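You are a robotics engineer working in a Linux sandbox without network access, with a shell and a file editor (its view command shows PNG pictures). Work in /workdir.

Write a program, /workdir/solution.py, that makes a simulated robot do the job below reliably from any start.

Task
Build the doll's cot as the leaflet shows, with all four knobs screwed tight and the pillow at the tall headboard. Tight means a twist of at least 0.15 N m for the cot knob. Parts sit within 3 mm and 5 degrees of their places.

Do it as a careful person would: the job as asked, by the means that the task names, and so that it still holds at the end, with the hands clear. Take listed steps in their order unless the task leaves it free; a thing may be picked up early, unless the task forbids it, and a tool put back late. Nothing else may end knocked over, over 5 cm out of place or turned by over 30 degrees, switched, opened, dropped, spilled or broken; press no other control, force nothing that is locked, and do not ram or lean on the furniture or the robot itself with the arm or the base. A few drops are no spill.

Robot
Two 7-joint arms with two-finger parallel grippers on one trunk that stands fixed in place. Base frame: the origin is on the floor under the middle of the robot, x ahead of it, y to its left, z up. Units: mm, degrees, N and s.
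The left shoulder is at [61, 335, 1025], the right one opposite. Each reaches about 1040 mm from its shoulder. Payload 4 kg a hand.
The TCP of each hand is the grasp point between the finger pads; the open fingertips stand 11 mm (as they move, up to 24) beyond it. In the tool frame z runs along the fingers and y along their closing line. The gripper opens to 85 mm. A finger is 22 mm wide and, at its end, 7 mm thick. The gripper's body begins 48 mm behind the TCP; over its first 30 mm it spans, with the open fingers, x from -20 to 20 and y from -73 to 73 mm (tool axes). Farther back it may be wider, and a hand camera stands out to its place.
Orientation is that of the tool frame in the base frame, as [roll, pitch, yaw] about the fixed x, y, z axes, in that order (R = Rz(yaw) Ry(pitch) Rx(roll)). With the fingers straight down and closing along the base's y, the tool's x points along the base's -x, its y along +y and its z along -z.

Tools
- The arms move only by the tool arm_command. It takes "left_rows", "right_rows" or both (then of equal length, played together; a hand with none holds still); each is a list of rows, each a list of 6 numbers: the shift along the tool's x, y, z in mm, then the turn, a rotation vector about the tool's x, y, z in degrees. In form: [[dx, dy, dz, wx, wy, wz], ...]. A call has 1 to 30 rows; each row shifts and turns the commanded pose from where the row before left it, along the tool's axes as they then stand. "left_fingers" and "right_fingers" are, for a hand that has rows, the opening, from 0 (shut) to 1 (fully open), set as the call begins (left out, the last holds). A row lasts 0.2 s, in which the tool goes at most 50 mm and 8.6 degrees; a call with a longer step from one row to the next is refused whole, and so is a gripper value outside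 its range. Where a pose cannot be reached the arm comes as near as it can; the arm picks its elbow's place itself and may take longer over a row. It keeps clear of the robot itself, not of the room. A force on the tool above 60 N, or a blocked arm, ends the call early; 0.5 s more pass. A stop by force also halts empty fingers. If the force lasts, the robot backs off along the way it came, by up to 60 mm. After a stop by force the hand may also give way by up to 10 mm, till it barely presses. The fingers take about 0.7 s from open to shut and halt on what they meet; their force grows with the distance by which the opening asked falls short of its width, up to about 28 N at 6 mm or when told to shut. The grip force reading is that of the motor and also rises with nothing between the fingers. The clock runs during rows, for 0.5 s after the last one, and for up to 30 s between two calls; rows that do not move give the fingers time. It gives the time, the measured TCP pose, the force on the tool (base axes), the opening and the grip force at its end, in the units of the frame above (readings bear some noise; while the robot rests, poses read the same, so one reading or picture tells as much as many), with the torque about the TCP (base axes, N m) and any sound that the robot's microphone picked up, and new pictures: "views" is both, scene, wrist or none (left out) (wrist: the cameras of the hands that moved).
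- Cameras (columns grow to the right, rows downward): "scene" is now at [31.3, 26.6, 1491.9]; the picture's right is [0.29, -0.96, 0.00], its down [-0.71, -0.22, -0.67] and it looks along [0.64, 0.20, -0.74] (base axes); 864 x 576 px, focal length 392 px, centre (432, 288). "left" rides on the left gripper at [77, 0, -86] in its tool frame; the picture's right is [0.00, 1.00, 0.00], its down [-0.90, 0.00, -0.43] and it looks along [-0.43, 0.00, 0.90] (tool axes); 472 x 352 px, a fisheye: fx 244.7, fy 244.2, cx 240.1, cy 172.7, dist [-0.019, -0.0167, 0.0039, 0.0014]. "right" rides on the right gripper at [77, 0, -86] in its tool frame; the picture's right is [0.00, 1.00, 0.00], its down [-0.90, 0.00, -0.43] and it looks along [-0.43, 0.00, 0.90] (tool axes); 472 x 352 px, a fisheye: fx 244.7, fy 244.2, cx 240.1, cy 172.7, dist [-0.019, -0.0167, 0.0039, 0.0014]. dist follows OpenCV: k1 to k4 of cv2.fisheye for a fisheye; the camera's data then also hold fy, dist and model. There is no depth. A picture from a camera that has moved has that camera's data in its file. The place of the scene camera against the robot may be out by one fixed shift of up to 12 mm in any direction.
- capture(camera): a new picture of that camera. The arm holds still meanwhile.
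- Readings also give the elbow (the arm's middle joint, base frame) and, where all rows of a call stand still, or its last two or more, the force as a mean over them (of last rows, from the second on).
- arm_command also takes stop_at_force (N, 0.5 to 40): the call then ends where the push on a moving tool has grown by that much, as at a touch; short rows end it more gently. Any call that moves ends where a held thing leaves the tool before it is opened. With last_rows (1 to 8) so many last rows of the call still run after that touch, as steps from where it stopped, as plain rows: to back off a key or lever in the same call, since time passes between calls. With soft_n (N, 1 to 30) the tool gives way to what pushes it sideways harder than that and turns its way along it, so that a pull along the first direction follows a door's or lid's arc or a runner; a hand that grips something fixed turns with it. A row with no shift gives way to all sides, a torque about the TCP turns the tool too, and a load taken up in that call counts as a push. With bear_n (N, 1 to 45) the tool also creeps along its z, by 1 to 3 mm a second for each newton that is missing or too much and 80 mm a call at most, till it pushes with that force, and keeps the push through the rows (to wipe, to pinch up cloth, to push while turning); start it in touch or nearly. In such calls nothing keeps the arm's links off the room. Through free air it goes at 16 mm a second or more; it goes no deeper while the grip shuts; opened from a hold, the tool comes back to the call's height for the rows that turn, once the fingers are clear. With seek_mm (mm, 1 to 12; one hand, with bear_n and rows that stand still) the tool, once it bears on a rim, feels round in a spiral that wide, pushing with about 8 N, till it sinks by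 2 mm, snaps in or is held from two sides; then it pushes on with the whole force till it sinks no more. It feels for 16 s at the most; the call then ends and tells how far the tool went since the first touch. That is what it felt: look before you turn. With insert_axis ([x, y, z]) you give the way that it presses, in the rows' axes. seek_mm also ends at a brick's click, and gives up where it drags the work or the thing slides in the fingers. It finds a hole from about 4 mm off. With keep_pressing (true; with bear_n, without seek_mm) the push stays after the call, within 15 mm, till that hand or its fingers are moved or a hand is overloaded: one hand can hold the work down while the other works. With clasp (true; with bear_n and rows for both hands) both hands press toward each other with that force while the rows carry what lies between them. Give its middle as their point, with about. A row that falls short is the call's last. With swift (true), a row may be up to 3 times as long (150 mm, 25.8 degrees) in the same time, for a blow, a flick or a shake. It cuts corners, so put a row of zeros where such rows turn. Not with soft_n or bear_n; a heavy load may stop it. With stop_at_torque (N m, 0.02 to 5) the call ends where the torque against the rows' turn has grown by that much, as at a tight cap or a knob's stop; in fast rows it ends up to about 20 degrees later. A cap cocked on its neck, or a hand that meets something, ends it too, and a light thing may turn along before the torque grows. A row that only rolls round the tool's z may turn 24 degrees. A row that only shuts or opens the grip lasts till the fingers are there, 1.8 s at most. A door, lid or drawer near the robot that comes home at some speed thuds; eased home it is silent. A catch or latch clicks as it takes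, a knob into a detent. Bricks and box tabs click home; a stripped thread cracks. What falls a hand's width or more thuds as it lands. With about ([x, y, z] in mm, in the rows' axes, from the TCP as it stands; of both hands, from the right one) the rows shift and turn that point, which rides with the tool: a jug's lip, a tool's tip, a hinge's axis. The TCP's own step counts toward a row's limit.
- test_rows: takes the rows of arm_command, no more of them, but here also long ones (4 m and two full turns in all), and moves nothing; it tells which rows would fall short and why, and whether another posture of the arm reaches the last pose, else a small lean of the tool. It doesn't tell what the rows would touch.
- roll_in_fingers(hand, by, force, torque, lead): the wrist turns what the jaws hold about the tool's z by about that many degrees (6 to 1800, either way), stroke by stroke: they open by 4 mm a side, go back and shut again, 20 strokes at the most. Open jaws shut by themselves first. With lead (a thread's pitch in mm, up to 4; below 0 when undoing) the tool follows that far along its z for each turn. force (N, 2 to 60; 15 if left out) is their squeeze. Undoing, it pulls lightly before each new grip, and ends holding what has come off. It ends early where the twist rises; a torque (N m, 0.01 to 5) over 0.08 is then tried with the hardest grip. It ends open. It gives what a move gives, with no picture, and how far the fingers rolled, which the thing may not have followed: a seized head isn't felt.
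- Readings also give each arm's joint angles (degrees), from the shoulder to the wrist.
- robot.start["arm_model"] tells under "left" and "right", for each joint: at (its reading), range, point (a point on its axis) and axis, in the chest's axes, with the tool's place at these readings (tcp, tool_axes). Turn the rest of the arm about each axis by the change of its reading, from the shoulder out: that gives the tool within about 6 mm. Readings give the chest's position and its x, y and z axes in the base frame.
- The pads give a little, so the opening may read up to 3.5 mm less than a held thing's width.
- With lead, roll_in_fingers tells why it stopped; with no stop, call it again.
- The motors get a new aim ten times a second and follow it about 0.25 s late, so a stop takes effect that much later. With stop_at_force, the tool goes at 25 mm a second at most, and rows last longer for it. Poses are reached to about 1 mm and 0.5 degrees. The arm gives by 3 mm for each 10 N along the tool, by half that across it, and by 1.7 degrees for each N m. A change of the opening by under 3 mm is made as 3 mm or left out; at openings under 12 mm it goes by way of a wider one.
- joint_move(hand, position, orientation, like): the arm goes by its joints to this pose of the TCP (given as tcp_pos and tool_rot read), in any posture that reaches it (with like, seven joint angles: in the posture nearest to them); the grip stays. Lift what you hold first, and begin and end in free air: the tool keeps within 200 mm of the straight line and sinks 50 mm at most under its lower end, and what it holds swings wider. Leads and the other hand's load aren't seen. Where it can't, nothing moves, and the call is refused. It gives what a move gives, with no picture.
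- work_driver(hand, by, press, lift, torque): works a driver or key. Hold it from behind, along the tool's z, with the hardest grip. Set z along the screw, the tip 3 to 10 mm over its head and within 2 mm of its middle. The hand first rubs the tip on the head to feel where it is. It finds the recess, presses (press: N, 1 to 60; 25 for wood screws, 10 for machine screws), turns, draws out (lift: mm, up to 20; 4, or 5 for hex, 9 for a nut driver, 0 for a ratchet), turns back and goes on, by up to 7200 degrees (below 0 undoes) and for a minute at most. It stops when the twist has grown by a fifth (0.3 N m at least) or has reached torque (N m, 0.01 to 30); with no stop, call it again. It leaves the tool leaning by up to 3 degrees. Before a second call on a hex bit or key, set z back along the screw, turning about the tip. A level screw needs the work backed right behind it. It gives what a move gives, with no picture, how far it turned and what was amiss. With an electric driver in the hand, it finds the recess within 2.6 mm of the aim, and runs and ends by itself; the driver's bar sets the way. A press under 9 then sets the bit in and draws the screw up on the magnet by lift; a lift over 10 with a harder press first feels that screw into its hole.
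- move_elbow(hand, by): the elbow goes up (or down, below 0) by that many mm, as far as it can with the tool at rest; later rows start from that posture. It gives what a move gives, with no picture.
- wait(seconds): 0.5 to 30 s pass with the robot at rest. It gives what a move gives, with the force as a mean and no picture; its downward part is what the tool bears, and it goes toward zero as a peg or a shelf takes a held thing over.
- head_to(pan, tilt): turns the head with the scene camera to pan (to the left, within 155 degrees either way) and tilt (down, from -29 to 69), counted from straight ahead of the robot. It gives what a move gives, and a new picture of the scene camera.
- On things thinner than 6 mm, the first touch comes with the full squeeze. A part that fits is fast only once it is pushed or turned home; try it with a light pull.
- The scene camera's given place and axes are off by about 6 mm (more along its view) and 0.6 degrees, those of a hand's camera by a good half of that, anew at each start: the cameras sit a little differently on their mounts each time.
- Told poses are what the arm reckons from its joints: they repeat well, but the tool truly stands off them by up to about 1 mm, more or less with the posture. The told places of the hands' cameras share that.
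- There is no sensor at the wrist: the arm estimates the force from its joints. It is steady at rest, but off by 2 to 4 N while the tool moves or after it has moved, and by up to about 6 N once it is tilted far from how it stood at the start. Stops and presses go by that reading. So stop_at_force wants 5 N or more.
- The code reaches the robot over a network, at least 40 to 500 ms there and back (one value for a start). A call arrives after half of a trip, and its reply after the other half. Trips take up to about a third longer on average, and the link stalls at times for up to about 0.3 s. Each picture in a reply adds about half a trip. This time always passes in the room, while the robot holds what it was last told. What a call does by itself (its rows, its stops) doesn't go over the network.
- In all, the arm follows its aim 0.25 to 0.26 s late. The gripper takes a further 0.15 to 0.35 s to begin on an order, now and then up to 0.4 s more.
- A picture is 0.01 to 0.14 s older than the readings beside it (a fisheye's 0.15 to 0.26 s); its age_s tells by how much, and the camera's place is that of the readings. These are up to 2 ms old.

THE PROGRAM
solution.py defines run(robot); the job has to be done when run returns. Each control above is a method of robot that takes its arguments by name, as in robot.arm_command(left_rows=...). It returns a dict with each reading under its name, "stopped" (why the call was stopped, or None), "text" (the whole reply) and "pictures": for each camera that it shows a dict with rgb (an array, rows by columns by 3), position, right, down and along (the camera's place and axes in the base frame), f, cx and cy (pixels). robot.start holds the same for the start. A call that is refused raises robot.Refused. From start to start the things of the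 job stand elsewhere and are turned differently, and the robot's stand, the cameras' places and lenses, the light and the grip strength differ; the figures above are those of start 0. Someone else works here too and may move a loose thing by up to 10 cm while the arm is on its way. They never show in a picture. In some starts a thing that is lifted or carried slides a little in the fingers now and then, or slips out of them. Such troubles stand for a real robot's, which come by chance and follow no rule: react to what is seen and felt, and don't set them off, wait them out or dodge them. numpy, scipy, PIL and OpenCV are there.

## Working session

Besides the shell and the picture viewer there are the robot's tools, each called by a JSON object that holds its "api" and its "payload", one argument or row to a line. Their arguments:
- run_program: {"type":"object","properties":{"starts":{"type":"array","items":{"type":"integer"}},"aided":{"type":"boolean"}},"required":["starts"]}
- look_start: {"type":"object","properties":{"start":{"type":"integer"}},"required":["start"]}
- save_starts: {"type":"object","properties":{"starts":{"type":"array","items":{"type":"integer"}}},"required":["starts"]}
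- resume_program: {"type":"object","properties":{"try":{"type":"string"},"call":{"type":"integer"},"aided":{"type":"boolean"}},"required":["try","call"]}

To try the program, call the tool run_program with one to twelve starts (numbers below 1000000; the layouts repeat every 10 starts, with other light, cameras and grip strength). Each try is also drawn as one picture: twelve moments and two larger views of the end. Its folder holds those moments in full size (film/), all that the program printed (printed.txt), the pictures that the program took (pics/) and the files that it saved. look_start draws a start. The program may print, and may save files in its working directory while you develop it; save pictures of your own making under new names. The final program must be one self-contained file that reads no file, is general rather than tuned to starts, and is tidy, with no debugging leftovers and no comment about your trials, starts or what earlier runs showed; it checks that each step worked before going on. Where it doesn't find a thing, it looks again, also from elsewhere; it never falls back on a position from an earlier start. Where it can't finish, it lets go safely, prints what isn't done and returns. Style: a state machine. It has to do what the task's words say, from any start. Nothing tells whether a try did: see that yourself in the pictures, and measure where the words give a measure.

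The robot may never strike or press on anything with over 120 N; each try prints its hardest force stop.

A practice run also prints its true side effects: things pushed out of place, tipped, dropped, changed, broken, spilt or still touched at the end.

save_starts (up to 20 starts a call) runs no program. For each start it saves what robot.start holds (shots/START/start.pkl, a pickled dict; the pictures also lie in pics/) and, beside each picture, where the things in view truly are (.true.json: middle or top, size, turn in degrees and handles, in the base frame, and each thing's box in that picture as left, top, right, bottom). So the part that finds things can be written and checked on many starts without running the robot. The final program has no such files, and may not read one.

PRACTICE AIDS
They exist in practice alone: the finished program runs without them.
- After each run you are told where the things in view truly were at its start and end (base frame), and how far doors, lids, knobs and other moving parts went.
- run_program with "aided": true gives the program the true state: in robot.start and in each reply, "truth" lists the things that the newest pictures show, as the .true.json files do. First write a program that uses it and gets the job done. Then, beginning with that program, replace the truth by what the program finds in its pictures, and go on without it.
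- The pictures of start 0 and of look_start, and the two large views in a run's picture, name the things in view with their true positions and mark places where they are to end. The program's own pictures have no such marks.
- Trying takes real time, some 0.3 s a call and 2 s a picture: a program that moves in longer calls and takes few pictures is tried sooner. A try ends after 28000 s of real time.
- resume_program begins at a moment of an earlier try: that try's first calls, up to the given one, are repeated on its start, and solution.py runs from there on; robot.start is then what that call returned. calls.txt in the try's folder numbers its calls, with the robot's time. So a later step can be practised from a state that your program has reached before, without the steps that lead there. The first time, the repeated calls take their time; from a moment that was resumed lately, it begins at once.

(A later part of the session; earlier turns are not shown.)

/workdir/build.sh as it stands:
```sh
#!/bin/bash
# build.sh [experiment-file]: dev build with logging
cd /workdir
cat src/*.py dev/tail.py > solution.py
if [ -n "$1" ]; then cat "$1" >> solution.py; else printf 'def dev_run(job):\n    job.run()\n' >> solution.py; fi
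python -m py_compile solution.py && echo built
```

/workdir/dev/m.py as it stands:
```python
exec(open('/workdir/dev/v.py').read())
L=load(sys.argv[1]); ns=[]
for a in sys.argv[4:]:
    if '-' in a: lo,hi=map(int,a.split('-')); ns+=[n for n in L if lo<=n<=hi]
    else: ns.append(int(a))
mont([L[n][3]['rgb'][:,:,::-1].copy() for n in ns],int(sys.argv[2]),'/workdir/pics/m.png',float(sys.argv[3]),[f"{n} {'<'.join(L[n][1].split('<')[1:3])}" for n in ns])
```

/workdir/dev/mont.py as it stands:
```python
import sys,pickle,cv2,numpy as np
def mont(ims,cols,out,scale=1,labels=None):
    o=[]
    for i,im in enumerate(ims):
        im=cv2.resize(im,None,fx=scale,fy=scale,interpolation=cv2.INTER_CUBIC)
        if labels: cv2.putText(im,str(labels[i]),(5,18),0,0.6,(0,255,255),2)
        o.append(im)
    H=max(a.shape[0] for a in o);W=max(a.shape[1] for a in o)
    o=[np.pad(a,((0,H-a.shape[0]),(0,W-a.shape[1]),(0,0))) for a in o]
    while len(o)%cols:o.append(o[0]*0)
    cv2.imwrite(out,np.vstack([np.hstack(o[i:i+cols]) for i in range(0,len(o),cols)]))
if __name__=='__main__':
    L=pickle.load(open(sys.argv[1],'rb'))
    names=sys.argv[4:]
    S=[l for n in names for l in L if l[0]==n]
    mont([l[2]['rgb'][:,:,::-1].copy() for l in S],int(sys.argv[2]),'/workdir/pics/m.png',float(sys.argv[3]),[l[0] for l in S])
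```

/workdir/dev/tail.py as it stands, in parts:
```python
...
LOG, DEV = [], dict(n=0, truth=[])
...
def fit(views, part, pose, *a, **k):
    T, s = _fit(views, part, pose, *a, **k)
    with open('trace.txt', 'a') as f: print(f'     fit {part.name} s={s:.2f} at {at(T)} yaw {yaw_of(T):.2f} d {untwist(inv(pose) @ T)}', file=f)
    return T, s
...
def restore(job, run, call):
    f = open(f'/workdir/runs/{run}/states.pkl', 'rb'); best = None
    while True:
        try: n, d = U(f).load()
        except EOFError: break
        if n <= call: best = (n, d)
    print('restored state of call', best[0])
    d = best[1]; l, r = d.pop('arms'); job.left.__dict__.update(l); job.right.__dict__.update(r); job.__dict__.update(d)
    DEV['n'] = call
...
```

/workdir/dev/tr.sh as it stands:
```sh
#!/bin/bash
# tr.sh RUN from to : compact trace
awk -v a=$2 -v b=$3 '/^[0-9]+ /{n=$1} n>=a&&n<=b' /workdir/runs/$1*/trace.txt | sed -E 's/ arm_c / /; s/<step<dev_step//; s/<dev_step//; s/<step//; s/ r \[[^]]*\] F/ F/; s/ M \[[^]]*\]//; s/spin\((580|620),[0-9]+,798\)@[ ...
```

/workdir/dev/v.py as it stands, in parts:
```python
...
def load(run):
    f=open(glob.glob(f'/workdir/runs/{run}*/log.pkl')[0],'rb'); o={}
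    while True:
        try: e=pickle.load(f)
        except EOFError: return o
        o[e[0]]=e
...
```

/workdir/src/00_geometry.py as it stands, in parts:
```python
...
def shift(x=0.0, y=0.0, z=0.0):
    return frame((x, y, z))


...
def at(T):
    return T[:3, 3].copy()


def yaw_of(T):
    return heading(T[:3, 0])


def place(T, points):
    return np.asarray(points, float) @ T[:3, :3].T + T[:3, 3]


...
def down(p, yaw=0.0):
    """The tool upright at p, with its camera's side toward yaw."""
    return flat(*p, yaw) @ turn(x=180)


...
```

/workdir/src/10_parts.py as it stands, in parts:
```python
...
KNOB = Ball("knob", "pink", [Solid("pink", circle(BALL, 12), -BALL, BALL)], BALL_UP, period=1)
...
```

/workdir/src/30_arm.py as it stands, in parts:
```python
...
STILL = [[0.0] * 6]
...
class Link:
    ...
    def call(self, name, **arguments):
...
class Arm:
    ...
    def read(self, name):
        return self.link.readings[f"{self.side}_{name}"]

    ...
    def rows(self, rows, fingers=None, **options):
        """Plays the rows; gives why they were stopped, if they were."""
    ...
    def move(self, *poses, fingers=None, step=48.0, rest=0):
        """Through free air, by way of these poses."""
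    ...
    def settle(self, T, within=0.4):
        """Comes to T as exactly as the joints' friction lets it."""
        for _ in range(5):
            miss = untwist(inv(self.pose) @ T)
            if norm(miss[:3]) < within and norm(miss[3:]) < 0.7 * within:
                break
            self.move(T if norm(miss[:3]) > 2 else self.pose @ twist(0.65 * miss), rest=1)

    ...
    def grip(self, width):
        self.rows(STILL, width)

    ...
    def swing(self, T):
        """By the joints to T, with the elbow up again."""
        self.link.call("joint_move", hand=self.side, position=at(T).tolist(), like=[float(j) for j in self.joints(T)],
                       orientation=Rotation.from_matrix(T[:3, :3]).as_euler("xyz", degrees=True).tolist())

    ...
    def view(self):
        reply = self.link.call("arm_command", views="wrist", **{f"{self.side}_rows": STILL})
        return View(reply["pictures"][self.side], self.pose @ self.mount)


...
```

```bash
cd /workdir && grep -E "roll_" runs/014*/trace.txt | cut -c1-900; grep -E "^ +truth" runs/014*/trace.txt | grep -oE "(knob\([^ ]*8[89][0-9]\)[^ ]*|rail\(55[^ ]*)" | tail -12; cat runs/014*/calls.txt | tail -8 | cut -c1-300; python - <<'E'
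exec(open('/workdir/dev/v.py').read())
L=load('014')
print(list(L)); print(L[max(L)][4]['text'][-900:])
E
python dev/m.py 014 3 1.3 409-440
```

```text
431 780.0 l roll_  {'by': 70, 'force': 15, 'torque': 0.2, 'lead': 1.5} p [551.1, 384.3, 909.1] r [179.9, 0.1, 20.9] F [-1.3, -1.3, -0.2] M [0.15, -0.15, 0.02] op 35.2 0.0 j [-4, 32, 4, 89, -2, 59, -12]  {'fingers rolled': 70.0, 'strokes': 2}
433 803.5 l roll_  {'by': 360, 'force': 15, 'torque': 0.2, 'lead': 1.5} p [551.2, 385.5, 908.2] r [179.6, -0.1, -159.4] F [-0.1, -1.8, -0.7] M [0.11, 0.01, -0.21] op 35.2 0.0 j [-31, 39, -42, 87, 28, 64, 142]  {'fingers rolled': 360.0, 'strokes': 3}
435 862.8 l roll_  {'by': 720, 'force': 15, 'torque': 0.2, 'lead': 1.5} p [550.7, 385.8, 906.3] r [-179.5, 0.2, -159.5] F [-0.6, 0.3, 0.4] M [-0.14, -0.09, 0.05] op 35.2 0.0 j [-32, 40, -43, 88, 28, 63, 143]  {'fingers rolled': 720.0, 'strokes': 5}
rail(553,264,864)@-89.0/0
rail(553,264,864)@-89.0/0
rail(553,263,865)@-89.0/0
knob(551,385,892)@112.0/1
rail(553,264,865)@-89.0/0
knob(551,385,891)@42.0/0
rail(554,264,864)@-89.0/0
knob(552,385,890)@42.0/0
rail(554,264,865)@-89.0/0
knob(551,386,888)@42.0/0
429 771.9 s arm_command
430 772.8 s arm_command
431 780.0 s roll_in_fingers
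432 780.9 s arm_command
433 803.5 s roll_in_fingers
434 804.4 s arm_command
435 862.8 s roll_in_fingers
436 863.7 s arm_command
[411, 422, 430, 432, 434, 436]
t: 863.7
left_tcp_pos: [550.7, 385.8, 906.2]
left_tool_rot: [-179.5, 0.2, -159.5]
left_force: [-0.6, 0.4, 0.4]
left_mean force: [-0.58, 0.31, 0.39]
left_torque: [-0.15, -0.11, 0.01]
left_opening: 35.2
left_grasp_force: 0.0
left_joint angles: [-32.2, 39.5, -42.9, 88.3, 28.5, 63.3, 142.6]
left_elbow: [279.9, 476.9, 1352.0]
right_tcp_pos: [439.9, -329.5, 1080.4]
right_tool_rot: [-180.0, 0.0, 0.1]
right_force: [1.6, -2.1, -1.8]
right_mean force: [1.55, -2.09, -1.75]
right_torque: [0.34, 0.27, -0.06]
right_opening: 0.0
right_grasp_force: 27.5
right_joint angles: [2.1, 9.5, 2.7, 89.7, -0.5, 80.8, 0.7]
right_elbow: [130.0, -333.3, 1440.1]
left joints allow a turn about the tool's z of: [60.0, -360.0]
chest position: [0.0, 0.2, 1024.9]
chest axes: [[1.0, 0.0, 0.0], [0.0, 1.0, 0.0], [0.0, 0.0, 1.0]]
head pan, tilt: [9.2, 53.1]
```

View /workdir/pics/m.png

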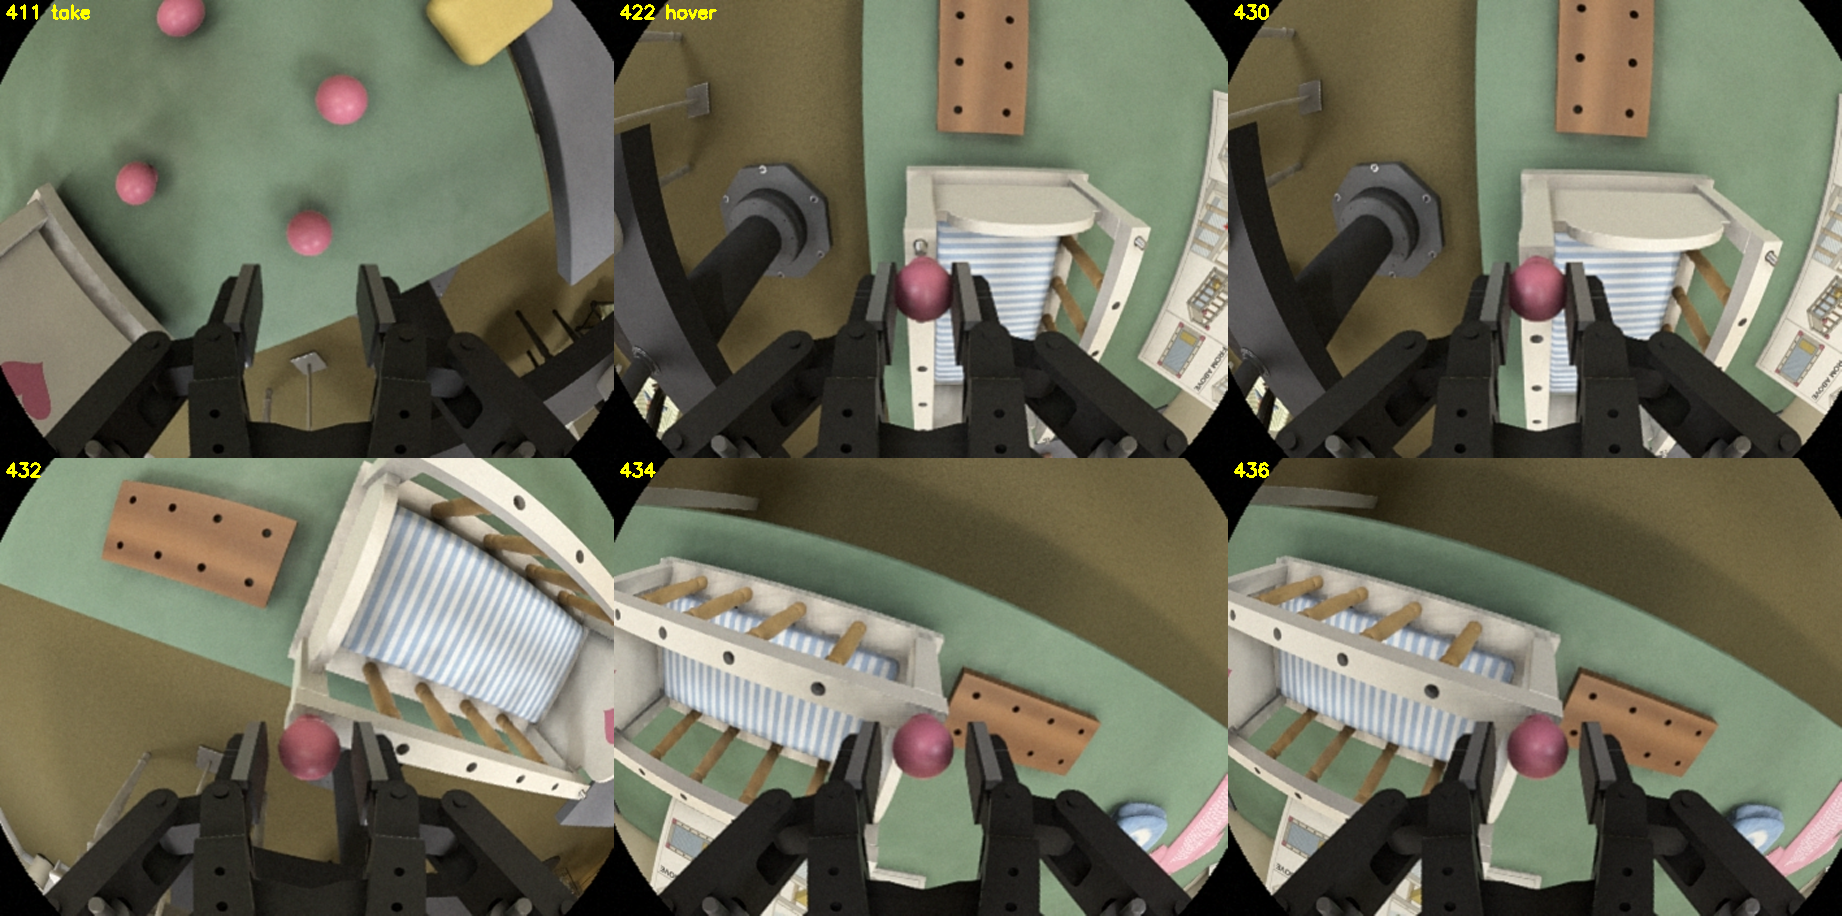

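```bash
cd /workdir && cat > dev/e4.py <<'E'
def knobtruth():
    return [(t['centre'],t.get('yaw'),t.get('tilt')) for t in DEV['truth'] if t['name']=='cot knob' and t['centre'][2]>800]+[(t['centre'][:2],t.get('yaw')) for t in DEV['truth'] if t['name']=='cot base']
def dev_run(job):
    restore(job,'014_start2',436)
    self=job; arm=job.left; arm.load=None
    p=at(arm.pose)
    arm.move(down(p,160)); arm.move(down(p,90+38))
    for k in range(18):
        if k%3==0:
            v=arm.view(); K,s=fit([v],KNOB,shift(*place(arm.pose,[0,0,16])),(0,1,2)); print('ball',at(K),round(s,2))
        arm.settle(down(p-[0,0,0.2*k],128),0.8)
        arm.grip(0); m0=arm.read('torque')[2]; t0=self.link.readings['t']
        st=arm.rows([[0,0,0,0,0,76/6]]*6, stop_at_torque=0.25)
        m1=arm.read('torque')[2]; y=yaw_of(arm.pose); f=arm.read('force'); g=arm.read('grasp_force'); t1=self.link.readings['t']
        arm.view()
        print(k,round(t1-t0,1),'m',m0,m1,arm.read('torque')[2],'yaw',round(y,1),f,g,(st or '')[:90],knobtruth())
        arm.grip(34)
        arm.rows([[0,0,0,0,0,-(128-yaw_of(arm.pose))/4]]*4)
E
./build.sh dev/e4.py
```

```text
built
```

{"api": "resume_program", "payload": {
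  "try": "014_start2",
  "call": 436,
  "aided": true
}}

```text
start 2: the program ran to its end; ended at 1028 s after 109 calls; force stops 0; side effects: none; picture: runs/015_start2/film.png
truly, at the start (base frame, mm): cot base middle [734.0, 256.0, 764.0], turned -94.0 degrees; cot headboard middle [771.0, 552.0, 748.0], turned -174.0 degrees; cot footboard middle [893.0, -17.0, 748.0], turned -147.0 degrees; cot spindle middle [580.0, 565.0, 798.0], turned -90.0 degrees; cot spindle middle [580.0, 525.0, 798.0], turned -90.0 degrees; cot spindle middle [580.0, 485.0, 798.0], turned -90.0 degrees; cot spindle middle [580.0, 445.0, 798.0], turned -90.0 degrees; cot spindle middle [620.0, 565.0, 798.0], turned -90.0 degrees; cot spindle middle [620.0, 525.0, 798.0], turned -90.0 degrees; cot spindle middle [620.0, 485.0, 798.0], turned -90.0 degrees; cot spindle middle [620.0, 445.0, 798.0], turned -90.0 degrees; cot rail middle [564.0, 210.0, 747.0], turned -98.0 degrees; cot rail middle [620.0, 250.0, 747.0], turned -90.0 degrees; cot pillow middle [650.0, -159.0, 751.0], turned 13.0 degrees; cot knob middle [635.0, -49.0, 754.0], turned -161.0 degrees; cot knob middle [580.0, 0.0, 754.0], turned -7.0 degrees
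truly, at the end (base frame, mm): cot base middle [620.0, 265.0, 764.0], turned -89.0 degrees; cot headboard middle [623.0, 143.0, 828.0], turned -89.0 degrees; cot footboard middle [617.0, 387.0, 820.0], turned 91.0 degrees; cot spindle middle [552.0, 336.0, 814.0], turned -89.0 degrees; cot spindle middle [554.0, 240.0, 814.0], turned -89.0 degrees; cot spindle middle [684.0, 338.0, 814.0], turned -89.0 degrees; cot spindle middle [686.0, 242.0, 814.0], turned -89.0 degrees; cot spindle middle [553.0, 288.0, 814.0], turned -89.0 degrees; cot spindle middle [555.0, 192.0, 814.0], turned -89.0 degrees; cot spindle middle [685.0, 290.0, 814.0], turned -89.0 degrees; cot spindle middle [687.0, 194.0, 814.0], turned -89.0 degrees; cot rail middle [554.0, 264.0, 864.0], turned -89.0 degrees; cot rail middle [686.0, 267.0, 864.0], turned 91.0 degrees; cot pillow middle [650.0, -159.0, 751.0], turned 13.0 degrees; cot knob middle [635.0, -49.0, 754.0], turned -161.0 degrees; cot knob middle [551.0, 386.0, 886.0], turned 49.0 degrees
51.8 [2.5, -2.4, 0.0] 38.2  [([550.0, 386.0, 888.0], 174.0, 0), ([620.0, 265.0], -89.0)]
ball [549.91 386.07 890.21] 0.92
3 1.9 m -0.1 -0.06 -0.17 yaw 52.0 [-0.1, -0.4, 0.7] 38.4  [([551.0, 386.0, 888.0], 98.0, 0), ([620.0, 265.0], -89.0)]
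4 2.0 m -0.03 -0.11 -0.14 yaw 51.8 [0.4, -1.6, 0.5] 38.8  [([551.0, 386.0, 887.0], 22.0, 0), ([620.0, 265.0], -89.0)]
5 1.9 m 0.05 -0.04 -0.09 yaw 52.2 [-0.1, -1.8, -1.2] 38.4  [([551.0, 386.0, 887.0], -54.0, 0), ([620.0, 265.0], -89.0)]
ball [550.17 385.8  889.02] 1.0
6 2.0 m 0.02 -0.07 -0.07 yaw 52.0 [0.0, -1.7, 0.3] 38.9  [([551.0, 386.0, 887.0], -130.0, 0), ([620.0, 265.0], -89.0)]
7 2.0 m -0.02 -0.08 -0.08 yaw 52.1 [1.3, -2.1, 1.3] 38.6  [([550.0, 385.0, 887.0], 154.0, 0), ([619.0, 265.0], -89.0)]
8 1.9 m 0.07 -0.04 -0.05 yaw 51.9 [-1.0, -1.8, -0.2] 38.9  [([551.0, 386.0, 886.0], 78.0, 0), ([619.0, 265.0], -89.0)]
ball [550.28 385.33 888.35] 0.92
9 1.9 m -0.03 -0.02 -0.1 yaw 51.5 [-0.1, -1.5, -0.3] 38.9  [([551.0, 387.0, 887.0], 2.0, 0), ([619.0, 265.0], -89.0)]
10 1.9 m 0.03 -0.11 -0.11 yaw 52.3 [-1.0, -1.5, -0.5] 39.4  [([551.0, 386.0, 886.0], -74.0, 0), ([619.0, 265.0], -89.0)]
11 1.4 m -0.26 -0.15 -0.16 yaw 103.1 [-0.6, -0.5, 0.2] 39.4 stopped in row 3 (left hand): the torque grew by the amount asked; the commanded pose is n [([551.0, 386.0, 886.0], -98.0, 1), ([619.0, 265.0], -89.0)]
ball [550.16 386.64 888.45] 1.0
12 2.1 m -0.09 -0.15 -0.22 yaw 51.9 [-0.3, -1.8, 1.1] 38.8  [([551.0, 386.0, 886.0], -173.0, 0), ([619.0, 265.0], -89.0)]
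13 1.9 m -0.04 -0.04 -0.09 yaw 51.9 [-0.8, -2.2, 0.7] 38.7  [([551.0, 386.0, 886.0], 110.0, 0), ([619.0, 265.0], -89.0)]
14 1.4 m -0.11 -0.26 -0.18 yaw 102.8 [-1.2, -2.0, 0.9] 38.9 stopped in row 3 (left hand): the torque grew by the amount asked; the commanded pose is n [([551.0, 386.0, 886.0], 86.0, 0), ([620.0, 265.0], -89.0)]
ball [550.48 385.72 887.49] 1.0
15 1.0 m -0.05 -0.31 -0.26 yaw 123.4 [-3.3, -1.1, 0.2] 39.1 stopped in row 2 (left hand): the torque grew by the amount asked; the commanded pose is n [([551.0, 386.0, 886.0], 80.0, 1), ([620.0, 265.0], -89.0)]
16 1.6 m 0.12 -0.28 -0.23 yaw 99.5 [-0.6, -1.5, 0.7] 38.5 stopped in row 3 (left hand): the torque grew by the amount asked; the commanded pose is n [([552.0, 386.0, 886.0], 56.0, 0), ([620.0, 265.0], -89.0)]
17 1.0 m -0.21 -0.51 -0.42 yaw 124.9 [-1.3, -0.9, 0.2] 38.7 stopped in row 2 (left hand): the torque grew by the amount asked; the commanded pose is n [([551.0, 386.0, 886.0], 49.0, 0), ([620.0, 265.0], -89.0)]
```

```bash
cd /workdir && grep -n "stop_at_torque" runs/015*/trace.txt | awk '{print $1}' | cut -d: -f2 | tr '\n' ' '; ./dev/tr.sh 015 500 512 160 | grep -v truth
cat > dev/e5.py <<'E'
def knobtruth():
    return [(t['centre'][2],t.get('yaw'),t.get('tilt')) for t in DEV['truth'] if t['name']=='cot knob' and t['centre'][2]>800]+[(t['centre'][:2],t.get('yaw')) for t in DEV['truth'] if t['name']=='cot base']
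def dev_run(job):
    restore(job,'015_start2',CALL)
    self=job; arm=job.left; arm.load=None
    p=at(arm.pose)
    arm.move(down(p,140),fingers=34)
    for k in range(3):
        arm.settle(down(p,140),0.8)
        arm.grip(0)
        for i in range(10):
            r=self.link.call('arm_command',left_rows=[[0,0,0,0,0,12]]+STILL*2,views='wrist')
            print(round(yaw_of(arm.pose)),arm.read('torque')[2],knobtruth(),r.get('stopped') or '',r.get('sound') or r.get('sounds') or '')
        arm.grip(34)
        arm.move(down(p,140))
    print(r.keys())
E
```

```text
445 450 456 463 468 473 479 485 490 496 501 506 513 518 523 529 535 542 500 965.7 l grip {'fingers': 0.0} p [550.9, 385.8, 904.9] F [1.3, -0.9, 0.2] op 24.8 38.8 j [35, 63, 92, 91, -63, 92, -71]  
501 967.6 l  {'stop_at_torque': 0.25} p [551.3, 385.7, 904.7] F [-1.0, -1.5, -0.5] op 24.8 39.4 j [30, 46, 67, 91, -44, 73, -8]  
502 968.5 l view {'views': 'wrist'} p [551.3, 385.6, 904.7] F [-1.2, -1.4, -0.4] op 24.8 39.1 j [30, 47, 67, 91, -44, 73, -8]  
503 970.0 l grip {'fingers': 0.4} p [551.3, 385.6, 904.8] F [-0.7, -0.2, 0.2] op 33.5 0.1 j [30, 46, 67, 91, -44, 73, -8]  
504 971.9 l   p [551.2, 386.0, 904.7] F [-0.5, -1.6, 0.1] op 33.5 0.0 j [35, 63, 92, 91, -62, 92, -72]  
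505 973.2 l grip {'fingers': 0.0} p [550.9, 386.4, 904.7] F [-1.0, -2.3, 1.1] op 24.5 38.8 j [35, 63, 92, 90, -62, 92, -71]  
506 974.6 l  {'stop_at_torque': 0.25} p [551.2, 386.2, 904.7] F [-0.6, -0.5, 0.2] op 24.5 39.4 j [33, 53, 78, 91, -52, 80, -54] stopped in row 3 (left hand): th
507 975.5 l view {'views': 'wrist'} p [551.2, 386.2, 904.7] F [-0.6, -0.6, 0.2] op 24.5 38.6 j [33, 53, 78, 91, -52, 80, -54]  
508 977.0 l grip {'fingers': 0.4} p [551.2, 386.2, 904.7] F [-0.4, -0.4, 0.3] op 34.5 0.1 j [33, 53, 78, 91, -52, 80, -54]  
509 978.6 l   p [551.0, 386.2, 904.8] F [-0.1, -1.1, 0.5] op 34.5 0.0 j [34, 56, 82, 91, -55, 83, -76]  
510 979.6 l view {'views': 'wrist'} p [551.0, 386.3, 905.0] F [-0.1, -1.2, 0.5] op 34.5 0.1 j [34, 56, 82, 91, -55, 83, -76]  
     fit knob s=1.00 at [550.16 386.64 888.45] yaw 0.00 d [-0.8   0.3  -0.55  0.    0.    0.  ]
511 980.9 l move<settle  p [550.7, 386.2, 903.6] F [-1.0, -0.9, 0.3] op 34.5 0.1 j [34, 56, 82, 91, -55, 83, -76]  
512 982.5 l grip {'fingers': 0.0} p [550.6, 386.2, 903.8] F [-1.9, -1.5, 0.5] op 24.0 39.0 j [34, 56, 82, 91, -55, 83, -76]  
```

```bash
cd /workdir && sed -i 's/CALL/509/; s/    arm.move(down(p,140),fingers=34)/    arm.move(down(p+[0,0,40],120)); arm.swing(down(p+[0,0,40],120)); arm.move(down(p,140)); print(arm.read("joint angles"))/' dev/e5.py && ./build.sh dev/e5.py
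```

```text
built
```

{"api": "resume_program", "payload": {
  "try": "015_start2",
  "call": 509,
  "aided": true
}}

```text
start 2: the program ran to its end; ended at 979 s after 0 calls; force stops 0; side effects: none; picture: runs/016_start2/film.png
truly, at the start (base frame, mm): cot base middle [734.0, 256.0, 764.0], turned -94.0 degrees; cot headboard middle [771.0, 552.0, 748.0], turned -174.0 degrees; cot footboard middle [893.0, -17.0, 748.0], turned -147.0 degrees; cot spindle middle [580.0, 565.0, 798.0], turned -90.0 degrees; cot spindle middle [580.0, 525.0, 798.0], turned -90.0 degrees; cot spindle middle [580.0, 485.0, 798.0], turned -90.0 degrees; cot spindle middle [580.0, 445.0, 798.0], turned -90.0 degrees; cot spindle middle [620.0, 565.0, 798.0], turned -90.0 degrees; cot spindle middle [620.0, 525.0, 798.0], turned -90.0 degrees; cot spindle middle [620.0, 485.0, 798.0], turned -90.0 degrees; cot spindle middle [620.0, 445.0, 798.0], turned -90.0 degrees; cot rail middle [564.0, 210.0, 747.0], turned -98.0 degrees; cot rail middle [620.0, 250.0, 747.0], turned -90.0 degrees; cot pillow middle [650.0, -159.0, 751.0], turned 13.0 degrees; cot knob middle [635.0, -49.0, 754.0], turned -161.0 degrees; cot knob middle [580.0, 0.0, 754.0], turned -7.0 degrees
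truly, at the end (base frame, mm): cot base middle [619.0, 265.0, 764.0], turned -89.0 degrees; cot headboard middle [622.0, 143.0, 829.0], turned -89.0 degrees; cot footboard middle [617.0, 387.0, 820.0], turned 91.0 degrees; cot spindle middle [552.0, 336.0, 814.0], turned -89.0 degrees; cot spindle middle [554.0, 239.0, 814.0], turned -89.0 degrees; cot spindle middle [684.0, 338.0, 814.0], turned -89.0 degrees; cot spindle middle [686.0, 242.0, 814.0], turned -89.0 degrees; cot spindle middle [553.0, 288.0, 814.0], turned -89.0 degrees; cot spindle middle [555.0, 191.0, 814.0], turned -89.0 degrees; cot spindle middle [685.0, 290.0, 814.0], turned -89.0 degrees; cot spindle middle [687.0, 194.0, 814.0], turned -89.0 degrees; cot rail middle [554.0, 264.0, 865.0], turned -89.0 degrees; cot rail middle [685.0, 267.0, 865.0], turned 91.0 degrees; cot pillow middle [650.0, -159.0, 751.0], turned 13.0 degrees; cot knob middle [635.0, -49.0, 754.0], turned -161.0 degrees; cot knob middle [551.0, 386.0, 886.0], turned -98.0 degrees
Traceback (most recent call last):
  File "solution.py", line 1255, in run
    dev_run(job)
    ~~~~~~~^^^^^
  File "solution.py", line 1262, in dev_run
    restore(job,'015_start2',509)
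    ~~~~~~~^^^^^^^^^^^^^^^^^^^^^^
  File "solution.py", line 1249, in restore
    print('restored state of call', best[0])
                                    ~~~~^^^
TypeError: 'NoneType' object is not subscriptable
```

```bash
cd /workdir && sed -i 's/        if n <= call: best = (n, d)/        if n <= call or best is None: best = (n, d)/' dev/tail.py && ./build.sh dev/e5.py
```

```text
built
```

{"api": "resume_program", "payload": {
  "try": "015_start2",
  "call": 509,
  "aided": true
}}

```text
start 2: the program ran to its end; ended at 1050 s after 43 calls; force stops 0; side effects: none; picture: runs/017_start2/film.png
truly, at the start (base frame, mm): cot base middle [734.0, 256.0, 764.0], turned -94.0 degrees; cot headboard middle [771.0, 552.0, 748.0], turned -174.0 degrees; cot footboard middle [893.0, -17.0, 748.0], turned -147.0 degrees; cot spindle middle [580.0, 565.0, 798.0], turned -90.0 degrees; cot spindle middle [580.0, 525.0, 798.0], turned -90.0 degrees; cot spindle middle [580.0, 485.0, 798.0], turned -90.0 degrees; cot spindle middle [580.0, 445.0, 798.0], turned -90.0 degrees; cot spindle middle [620.0, 565.0, 798.0], turned -90.0 degrees; cot spindle middle [620.0, 525.0, 798.0], turned -90.0 degrees; cot spindle middle [620.0, 485.0, 798.0], turned -90.0 degrees; cot spindle middle [620.0, 445.0, 798.0], turned -90.0 degrees; cot rail middle [564.0, 210.0, 747.0], turned -98.0 degrees; cot rail middle [620.0, 250.0, 747.0], turned -90.0 degrees; cot pillow middle [650.0, -159.0, 751.0], turned 13.0 degrees; cot knob middle [635.0, -49.0, 754.0], turned -161.0 degrees; cot knob middle [580.0, 0.0, 754.0], turned -7.0 degrees
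truly, at the end (base frame, mm): cot base middle [617.0, 265.0, 764.0], turned -91.0 degrees; cot headboard middle [615.0, 142.0, 828.0], turned -91.0 degrees; cot footboard middle [619.0, 386.0, 820.0], turned 89.0 degrees; cot spindle middle [552.0, 337.0, 814.0], turned -91.0 degrees; cot spindle middle [551.0, 241.0, 814.0], turned -91.0 degrees; cot spindle middle [684.0, 336.0, 814.0], turned -91.0 degrees; cot spindle middle [683.0, 240.0, 814.0], turned -91.0 degrees; cot spindle middle [551.0, 290.0, 814.0], turned -91.0 degrees; cot spindle middle [551.0, 193.0, 814.0], turned -91.0 degrees; cot spindle middle [684.0, 288.0, 814.0], turned -91.0 degrees; cot spindle middle [683.0, 192.0, 814.0], turned -90.0 degrees; cot rail middle [551.0, 265.0, 864.0], turned -91.0 degrees; cot rail middle [683.0, 263.0, 864.0], turned 89.0 degrees; cot pillow middle [650.0, -159.0, 751.0], turned 13.0 degrees; cot knob middle [635.0, -49.0, 754.0], turned -161.0 degrees; cot knob middle [553.0, 387.0, 886.0], turned 34.0 degrees
restored state of call 545
[-3.0, 32.6, 5.8, 89.1, -3.6, 58.6, -130.4]
128 0.15 [(886.0, -108.0, 1), ([619.0, 265.0], -89.0)]  
116 -0.08 [(886.0, -120.0, 1), ([619.0, 265.0], -89.0)]  
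104 -0.12 [(886.0, -132.0, 0), ([619.0, 265.0], -89.0)]  
92 -0.3 [(886.0, -144.0, 0), ([619.0, 265.0], -89.0)]  
80 -0.1 [(887.0, -156.0, 0), ([619.0, 265.0], -89.0)]  
68 -0.01 [(886.0, -169.0, 0), ([619.0, 265.0], -89.0)]  
56 0.05 [(886.0, 180.0, 0), ([619.0, 265.0], -89.0)]  
44 -0.24 [(886.0, 168.0, 0), ([619.0, 265.0], -89.0)]  
32 -0.14 [(886.0, 156.0, 0), ([619.0, 265.0], -89.0)]  
20 0.06 [(886.0, 144.0, 0), ([619.0, 265.0], -89.0)]  
128 -0.16 [(886.0, 132.0, 0), ([619.0, 265.0], -89.0)]  
116 -0.17 [(886.0, 120.0, 0), ([619.0, 265.0], -89.0)]  
104 -0.1 [(886.0, 108.0, 0), ([619.0, 265.0], -89.0)]  
92 -0.13 [(886.0, 97.0, 0), ([619.0, 265.0], -89.0)]  
80 0.08 [(886.0, 90.0, 0), ([619.0, 265.0], -89.0)]  
68 0.24 [(886.0, 81.0, 0), ([619.0, 265.0], -89.0)]  
56 0.21 [(886.0, 71.0, 0), ([619.0, 265.0], -89.0)]  
44 0.36 [(886.0, 60.0, 0), ([619.0, 265.0], -89.0)]  
32 0.22 [(886.0, 50.0, 0), ([619.0, 265.0], -89.0)]  
21 0.21 [(886.0, 41.0, 0), ([619.0, 265.0], -89.0)]  
128 0.21 [(886.0, 40.0, 0), ([619.0, 265.0], -89.0)]  
116 0.19 [(886.0, 40.0, 0), ([619.0, 265.0], -89.0)]  
104 0.26 [(886.0, 37.0, 0), ([618.0, 265.0], -90.0)]  
92 0.27 [(886.0, 37.0, 0), ([618.0, 265.0], -90.0)]  
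80 0.38 [(886.0, 37.0, 0), ([618.0, 265.0], -90.0)]  
68 0.27 [(886.0, 36.0, 0), ([618.0, 265.0], -90.0)]  
56 0.03 [(886.0, 35.0, 0), ([618.0, 265.0], -90.0)]  
44 0.25 [(886.0, 34.0, 0), ([617.0, 265.0], -91.0)]  
32 0.0 [(887.0, 34.0, 0), ([617.0, 265.0], -91.0)]  
20 0.04 [(887.0, 34.0, 0), ([617.0, 265.0], -91.0)]  
dict_keys(['stopped', 'text', 't', 'left_tcp_pos', 'left_tool_rot', 'left_force', 'left_mean force', 'left_torque', 'left_opening', 'left_grasp_force', 'left_joint angles', 'left_elbow', 'right_tcp_pos', 'right_tool_rot', 'right_force', 'right_mean force', 'right_torque', 'right_opening', 'right_grasp_force', 'right_joint angles', 'right_elbow', "left joints allow a turn about the tool's z of", 'chest position', 'chest axes', 'head pan, tilt', 'truth', 'pictures'])
```

```bash
cd /workdir && cat > dev/e6.py <<'E'
def knobtruth():
    return [(t['centre'][2],t.get('yaw'),t.get('tilt')) for t in DEV['truth'] if t['name']=='cot knob' and t['centre'][2]>800]+[(t['centre'][:2],t.get('yaw')) for t in DEV['truth'] if t['name']=='cot base']
def dev_run(job):
    restore(job,'015_start2',509)
    self=job; arm=job.left; arm.load=None
    p=at(arm.pose)
    arm.move(down(p+[0,0,40],120)); arm.swing(down(p+[0,0,40],120)); arm.move(down(p,120))
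    for k,by in enumerate((60,45,60,60,60,60,60)):
        arm.settle(down(p,120),0.8); t0=self.link.readings['t']
        r=self.link.call('roll_in_fingers',hand='left',by=by,force=15,torque=0.22,lead=1.1)
        ex={k: v for k, v in r.items() if not k.startswith(('left j', 'right j', 'left_', 'right_', 'chest', 'head', 'text', 'truth', 'pictures'))}
        arm.view()
        print(round(r['t']-t0,1),round(yaw_of(arm.pose)),arm.read('torque')[2],knobtruth(),ex)
        arm.move(down(p,120))
E
./build.sh dev/e6.py
```

```text
built
```

{"api": "resume_program", "payload": {
  "try": "015_start2",
  "call": 509,
  "aided": true
}}

```text
start 2: the program ran to its end; ended at 1073 s after 26 calls; force stops 0; side effects: none; picture: runs/018_start2/film.png
truly, at the start (base frame, mm): cot base middle [734.0, 256.0, 764.0], turned -94.0 degrees; cot headboard middle [771.0, 552.0, 748.0], turned -174.0 degrees; cot footboard middle [893.0, -17.0, 748.0], turned -147.0 degrees; cot spindle middle [580.0, 565.0, 798.0], turned -90.0 degrees; cot spindle middle [580.0, 525.0, 798.0], turned -90.0 degrees; cot spindle middle [580.0, 485.0, 798.0], turned -90.0 degrees; cot spindle middle [580.0, 445.0, 798.0], turned -90.0 degrees; cot spindle middle [620.0, 565.0, 798.0], turned -90.0 degrees; cot spindle middle [620.0, 525.0, 798.0], turned -90.0 degrees; cot spindle middle [620.0, 485.0, 798.0], turned -90.0 degrees; cot spindle middle [620.0, 445.0, 798.0], turned -90.0 degrees; cot rail middle [564.0, 210.0, 747.0], turned -98.0 degrees; cot rail middle [620.0, 250.0, 747.0], turned -90.0 degrees; cot pillow middle [650.0, -159.0, 751.0], turned 13.0 degrees; cot knob middle [635.0, -49.0, 754.0], turned -161.0 degrees; cot knob middle [580.0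, 0.0, 754.0], turned -7.0 degrees
truly, at the end (base frame, mm): cot base middle [620.0, 265.0, 764.0], turned -89.0 degrees; cot headboard middle [623.0, 143.0, 828.0], turned -89.0 degrees; cot footboard middle [618.0, 388.0, 820.0], turned 91.0 degrees; cot spindle middle [553.0, 336.0, 814.0], turned -89.0 degrees; cot spindle middle [554.0, 240.0, 814.0], turned -89.0 degrees; cot spindle middle [685.0, 338.0, 814.0], turned -89.0 degrees; cot spindle middle [687.0, 242.0, 814.0], turned -89.0 degrees; cot spindle middle [553.0, 288.0, 814.0], turned -89.0 degrees; cot spindle middle [555.0, 192.0, 814.0], turned -89.0 degrees; cot spindle middle [686.0, 290.0, 814.0], turned -89.0 degrees; cot spindle middle [687.0, 194.0, 814.0], turned -89.0 degrees; cot rail middle [555.0, 264.0, 864.0], turned -89.0 degrees; cot rail middle [686.0, 266.0, 864.0], turned 91.0 degrees; cot pillow middle [650.0, -159.0, 751.0], turned 13.0 degrees; cot knob middle [635.0, -49.0, 754.0], turned -161.0 degrees; cot knob middle [552.0, 386.0, 886.0], turned 72.0 degrees
restored state of call 545
6.5 60 -0.02 [(886.0, -158.0, 0), ([620.0, 265.0], -89.0)] {'stopped': None, 't': 991.6, 'fingers rolled': 60.0, 'strokes': 1}
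6.5 75 -0.19 [(886.0, 156.0, 0), ([620.0, 265.0], -89.0)] {'stopped': None, 't': 1001.5, 'fingers rolled': 45.0, 'strokes': 1}
6.9 60 -0.08 [(886.0, 98.0, 0), ([620.0, 265.0], -89.0)] {'stopped': None, 't': 1012.5, 'fingers rolled': 60.0, 'strokes': 1}
12.2 108 -0.16 [(886.0, 90.0, 0), ([620.0, 265.0], -89.0)] {'stopped': 'the twist at the wrist rose to the torque asked for', 't': 1028.1, 'fingers rolled': 2.0, 'strokes': 2}
11.8 116 0.03 [(886.0, 84.0, 0), ([620.0, 265.0], -89.0)] {'stopped': 'the twist at the wrist rose to the torque asked for', 't': 1043.2, 'fingers rolled': 2.0, 'strokes': 2}
12.0 117 0.0 [(886.0, 73.0, 0), ([620.0, 265.0], -89.0)] {'stopped': 'the twist at the wrist rose to the torque asked for', 't': 1057.1, 'fingers rolled': 2.0, 'strokes': 2}
11.9 118 -0.18 [(886.0, 72.0, 0), ([620.0, 265.0], -89.0)] {'stopped': 'the twist at the wrist rose to the torque asked for', 't': 1071.0, 'fingers rolled': 2.0, 'strokes': 2}
```

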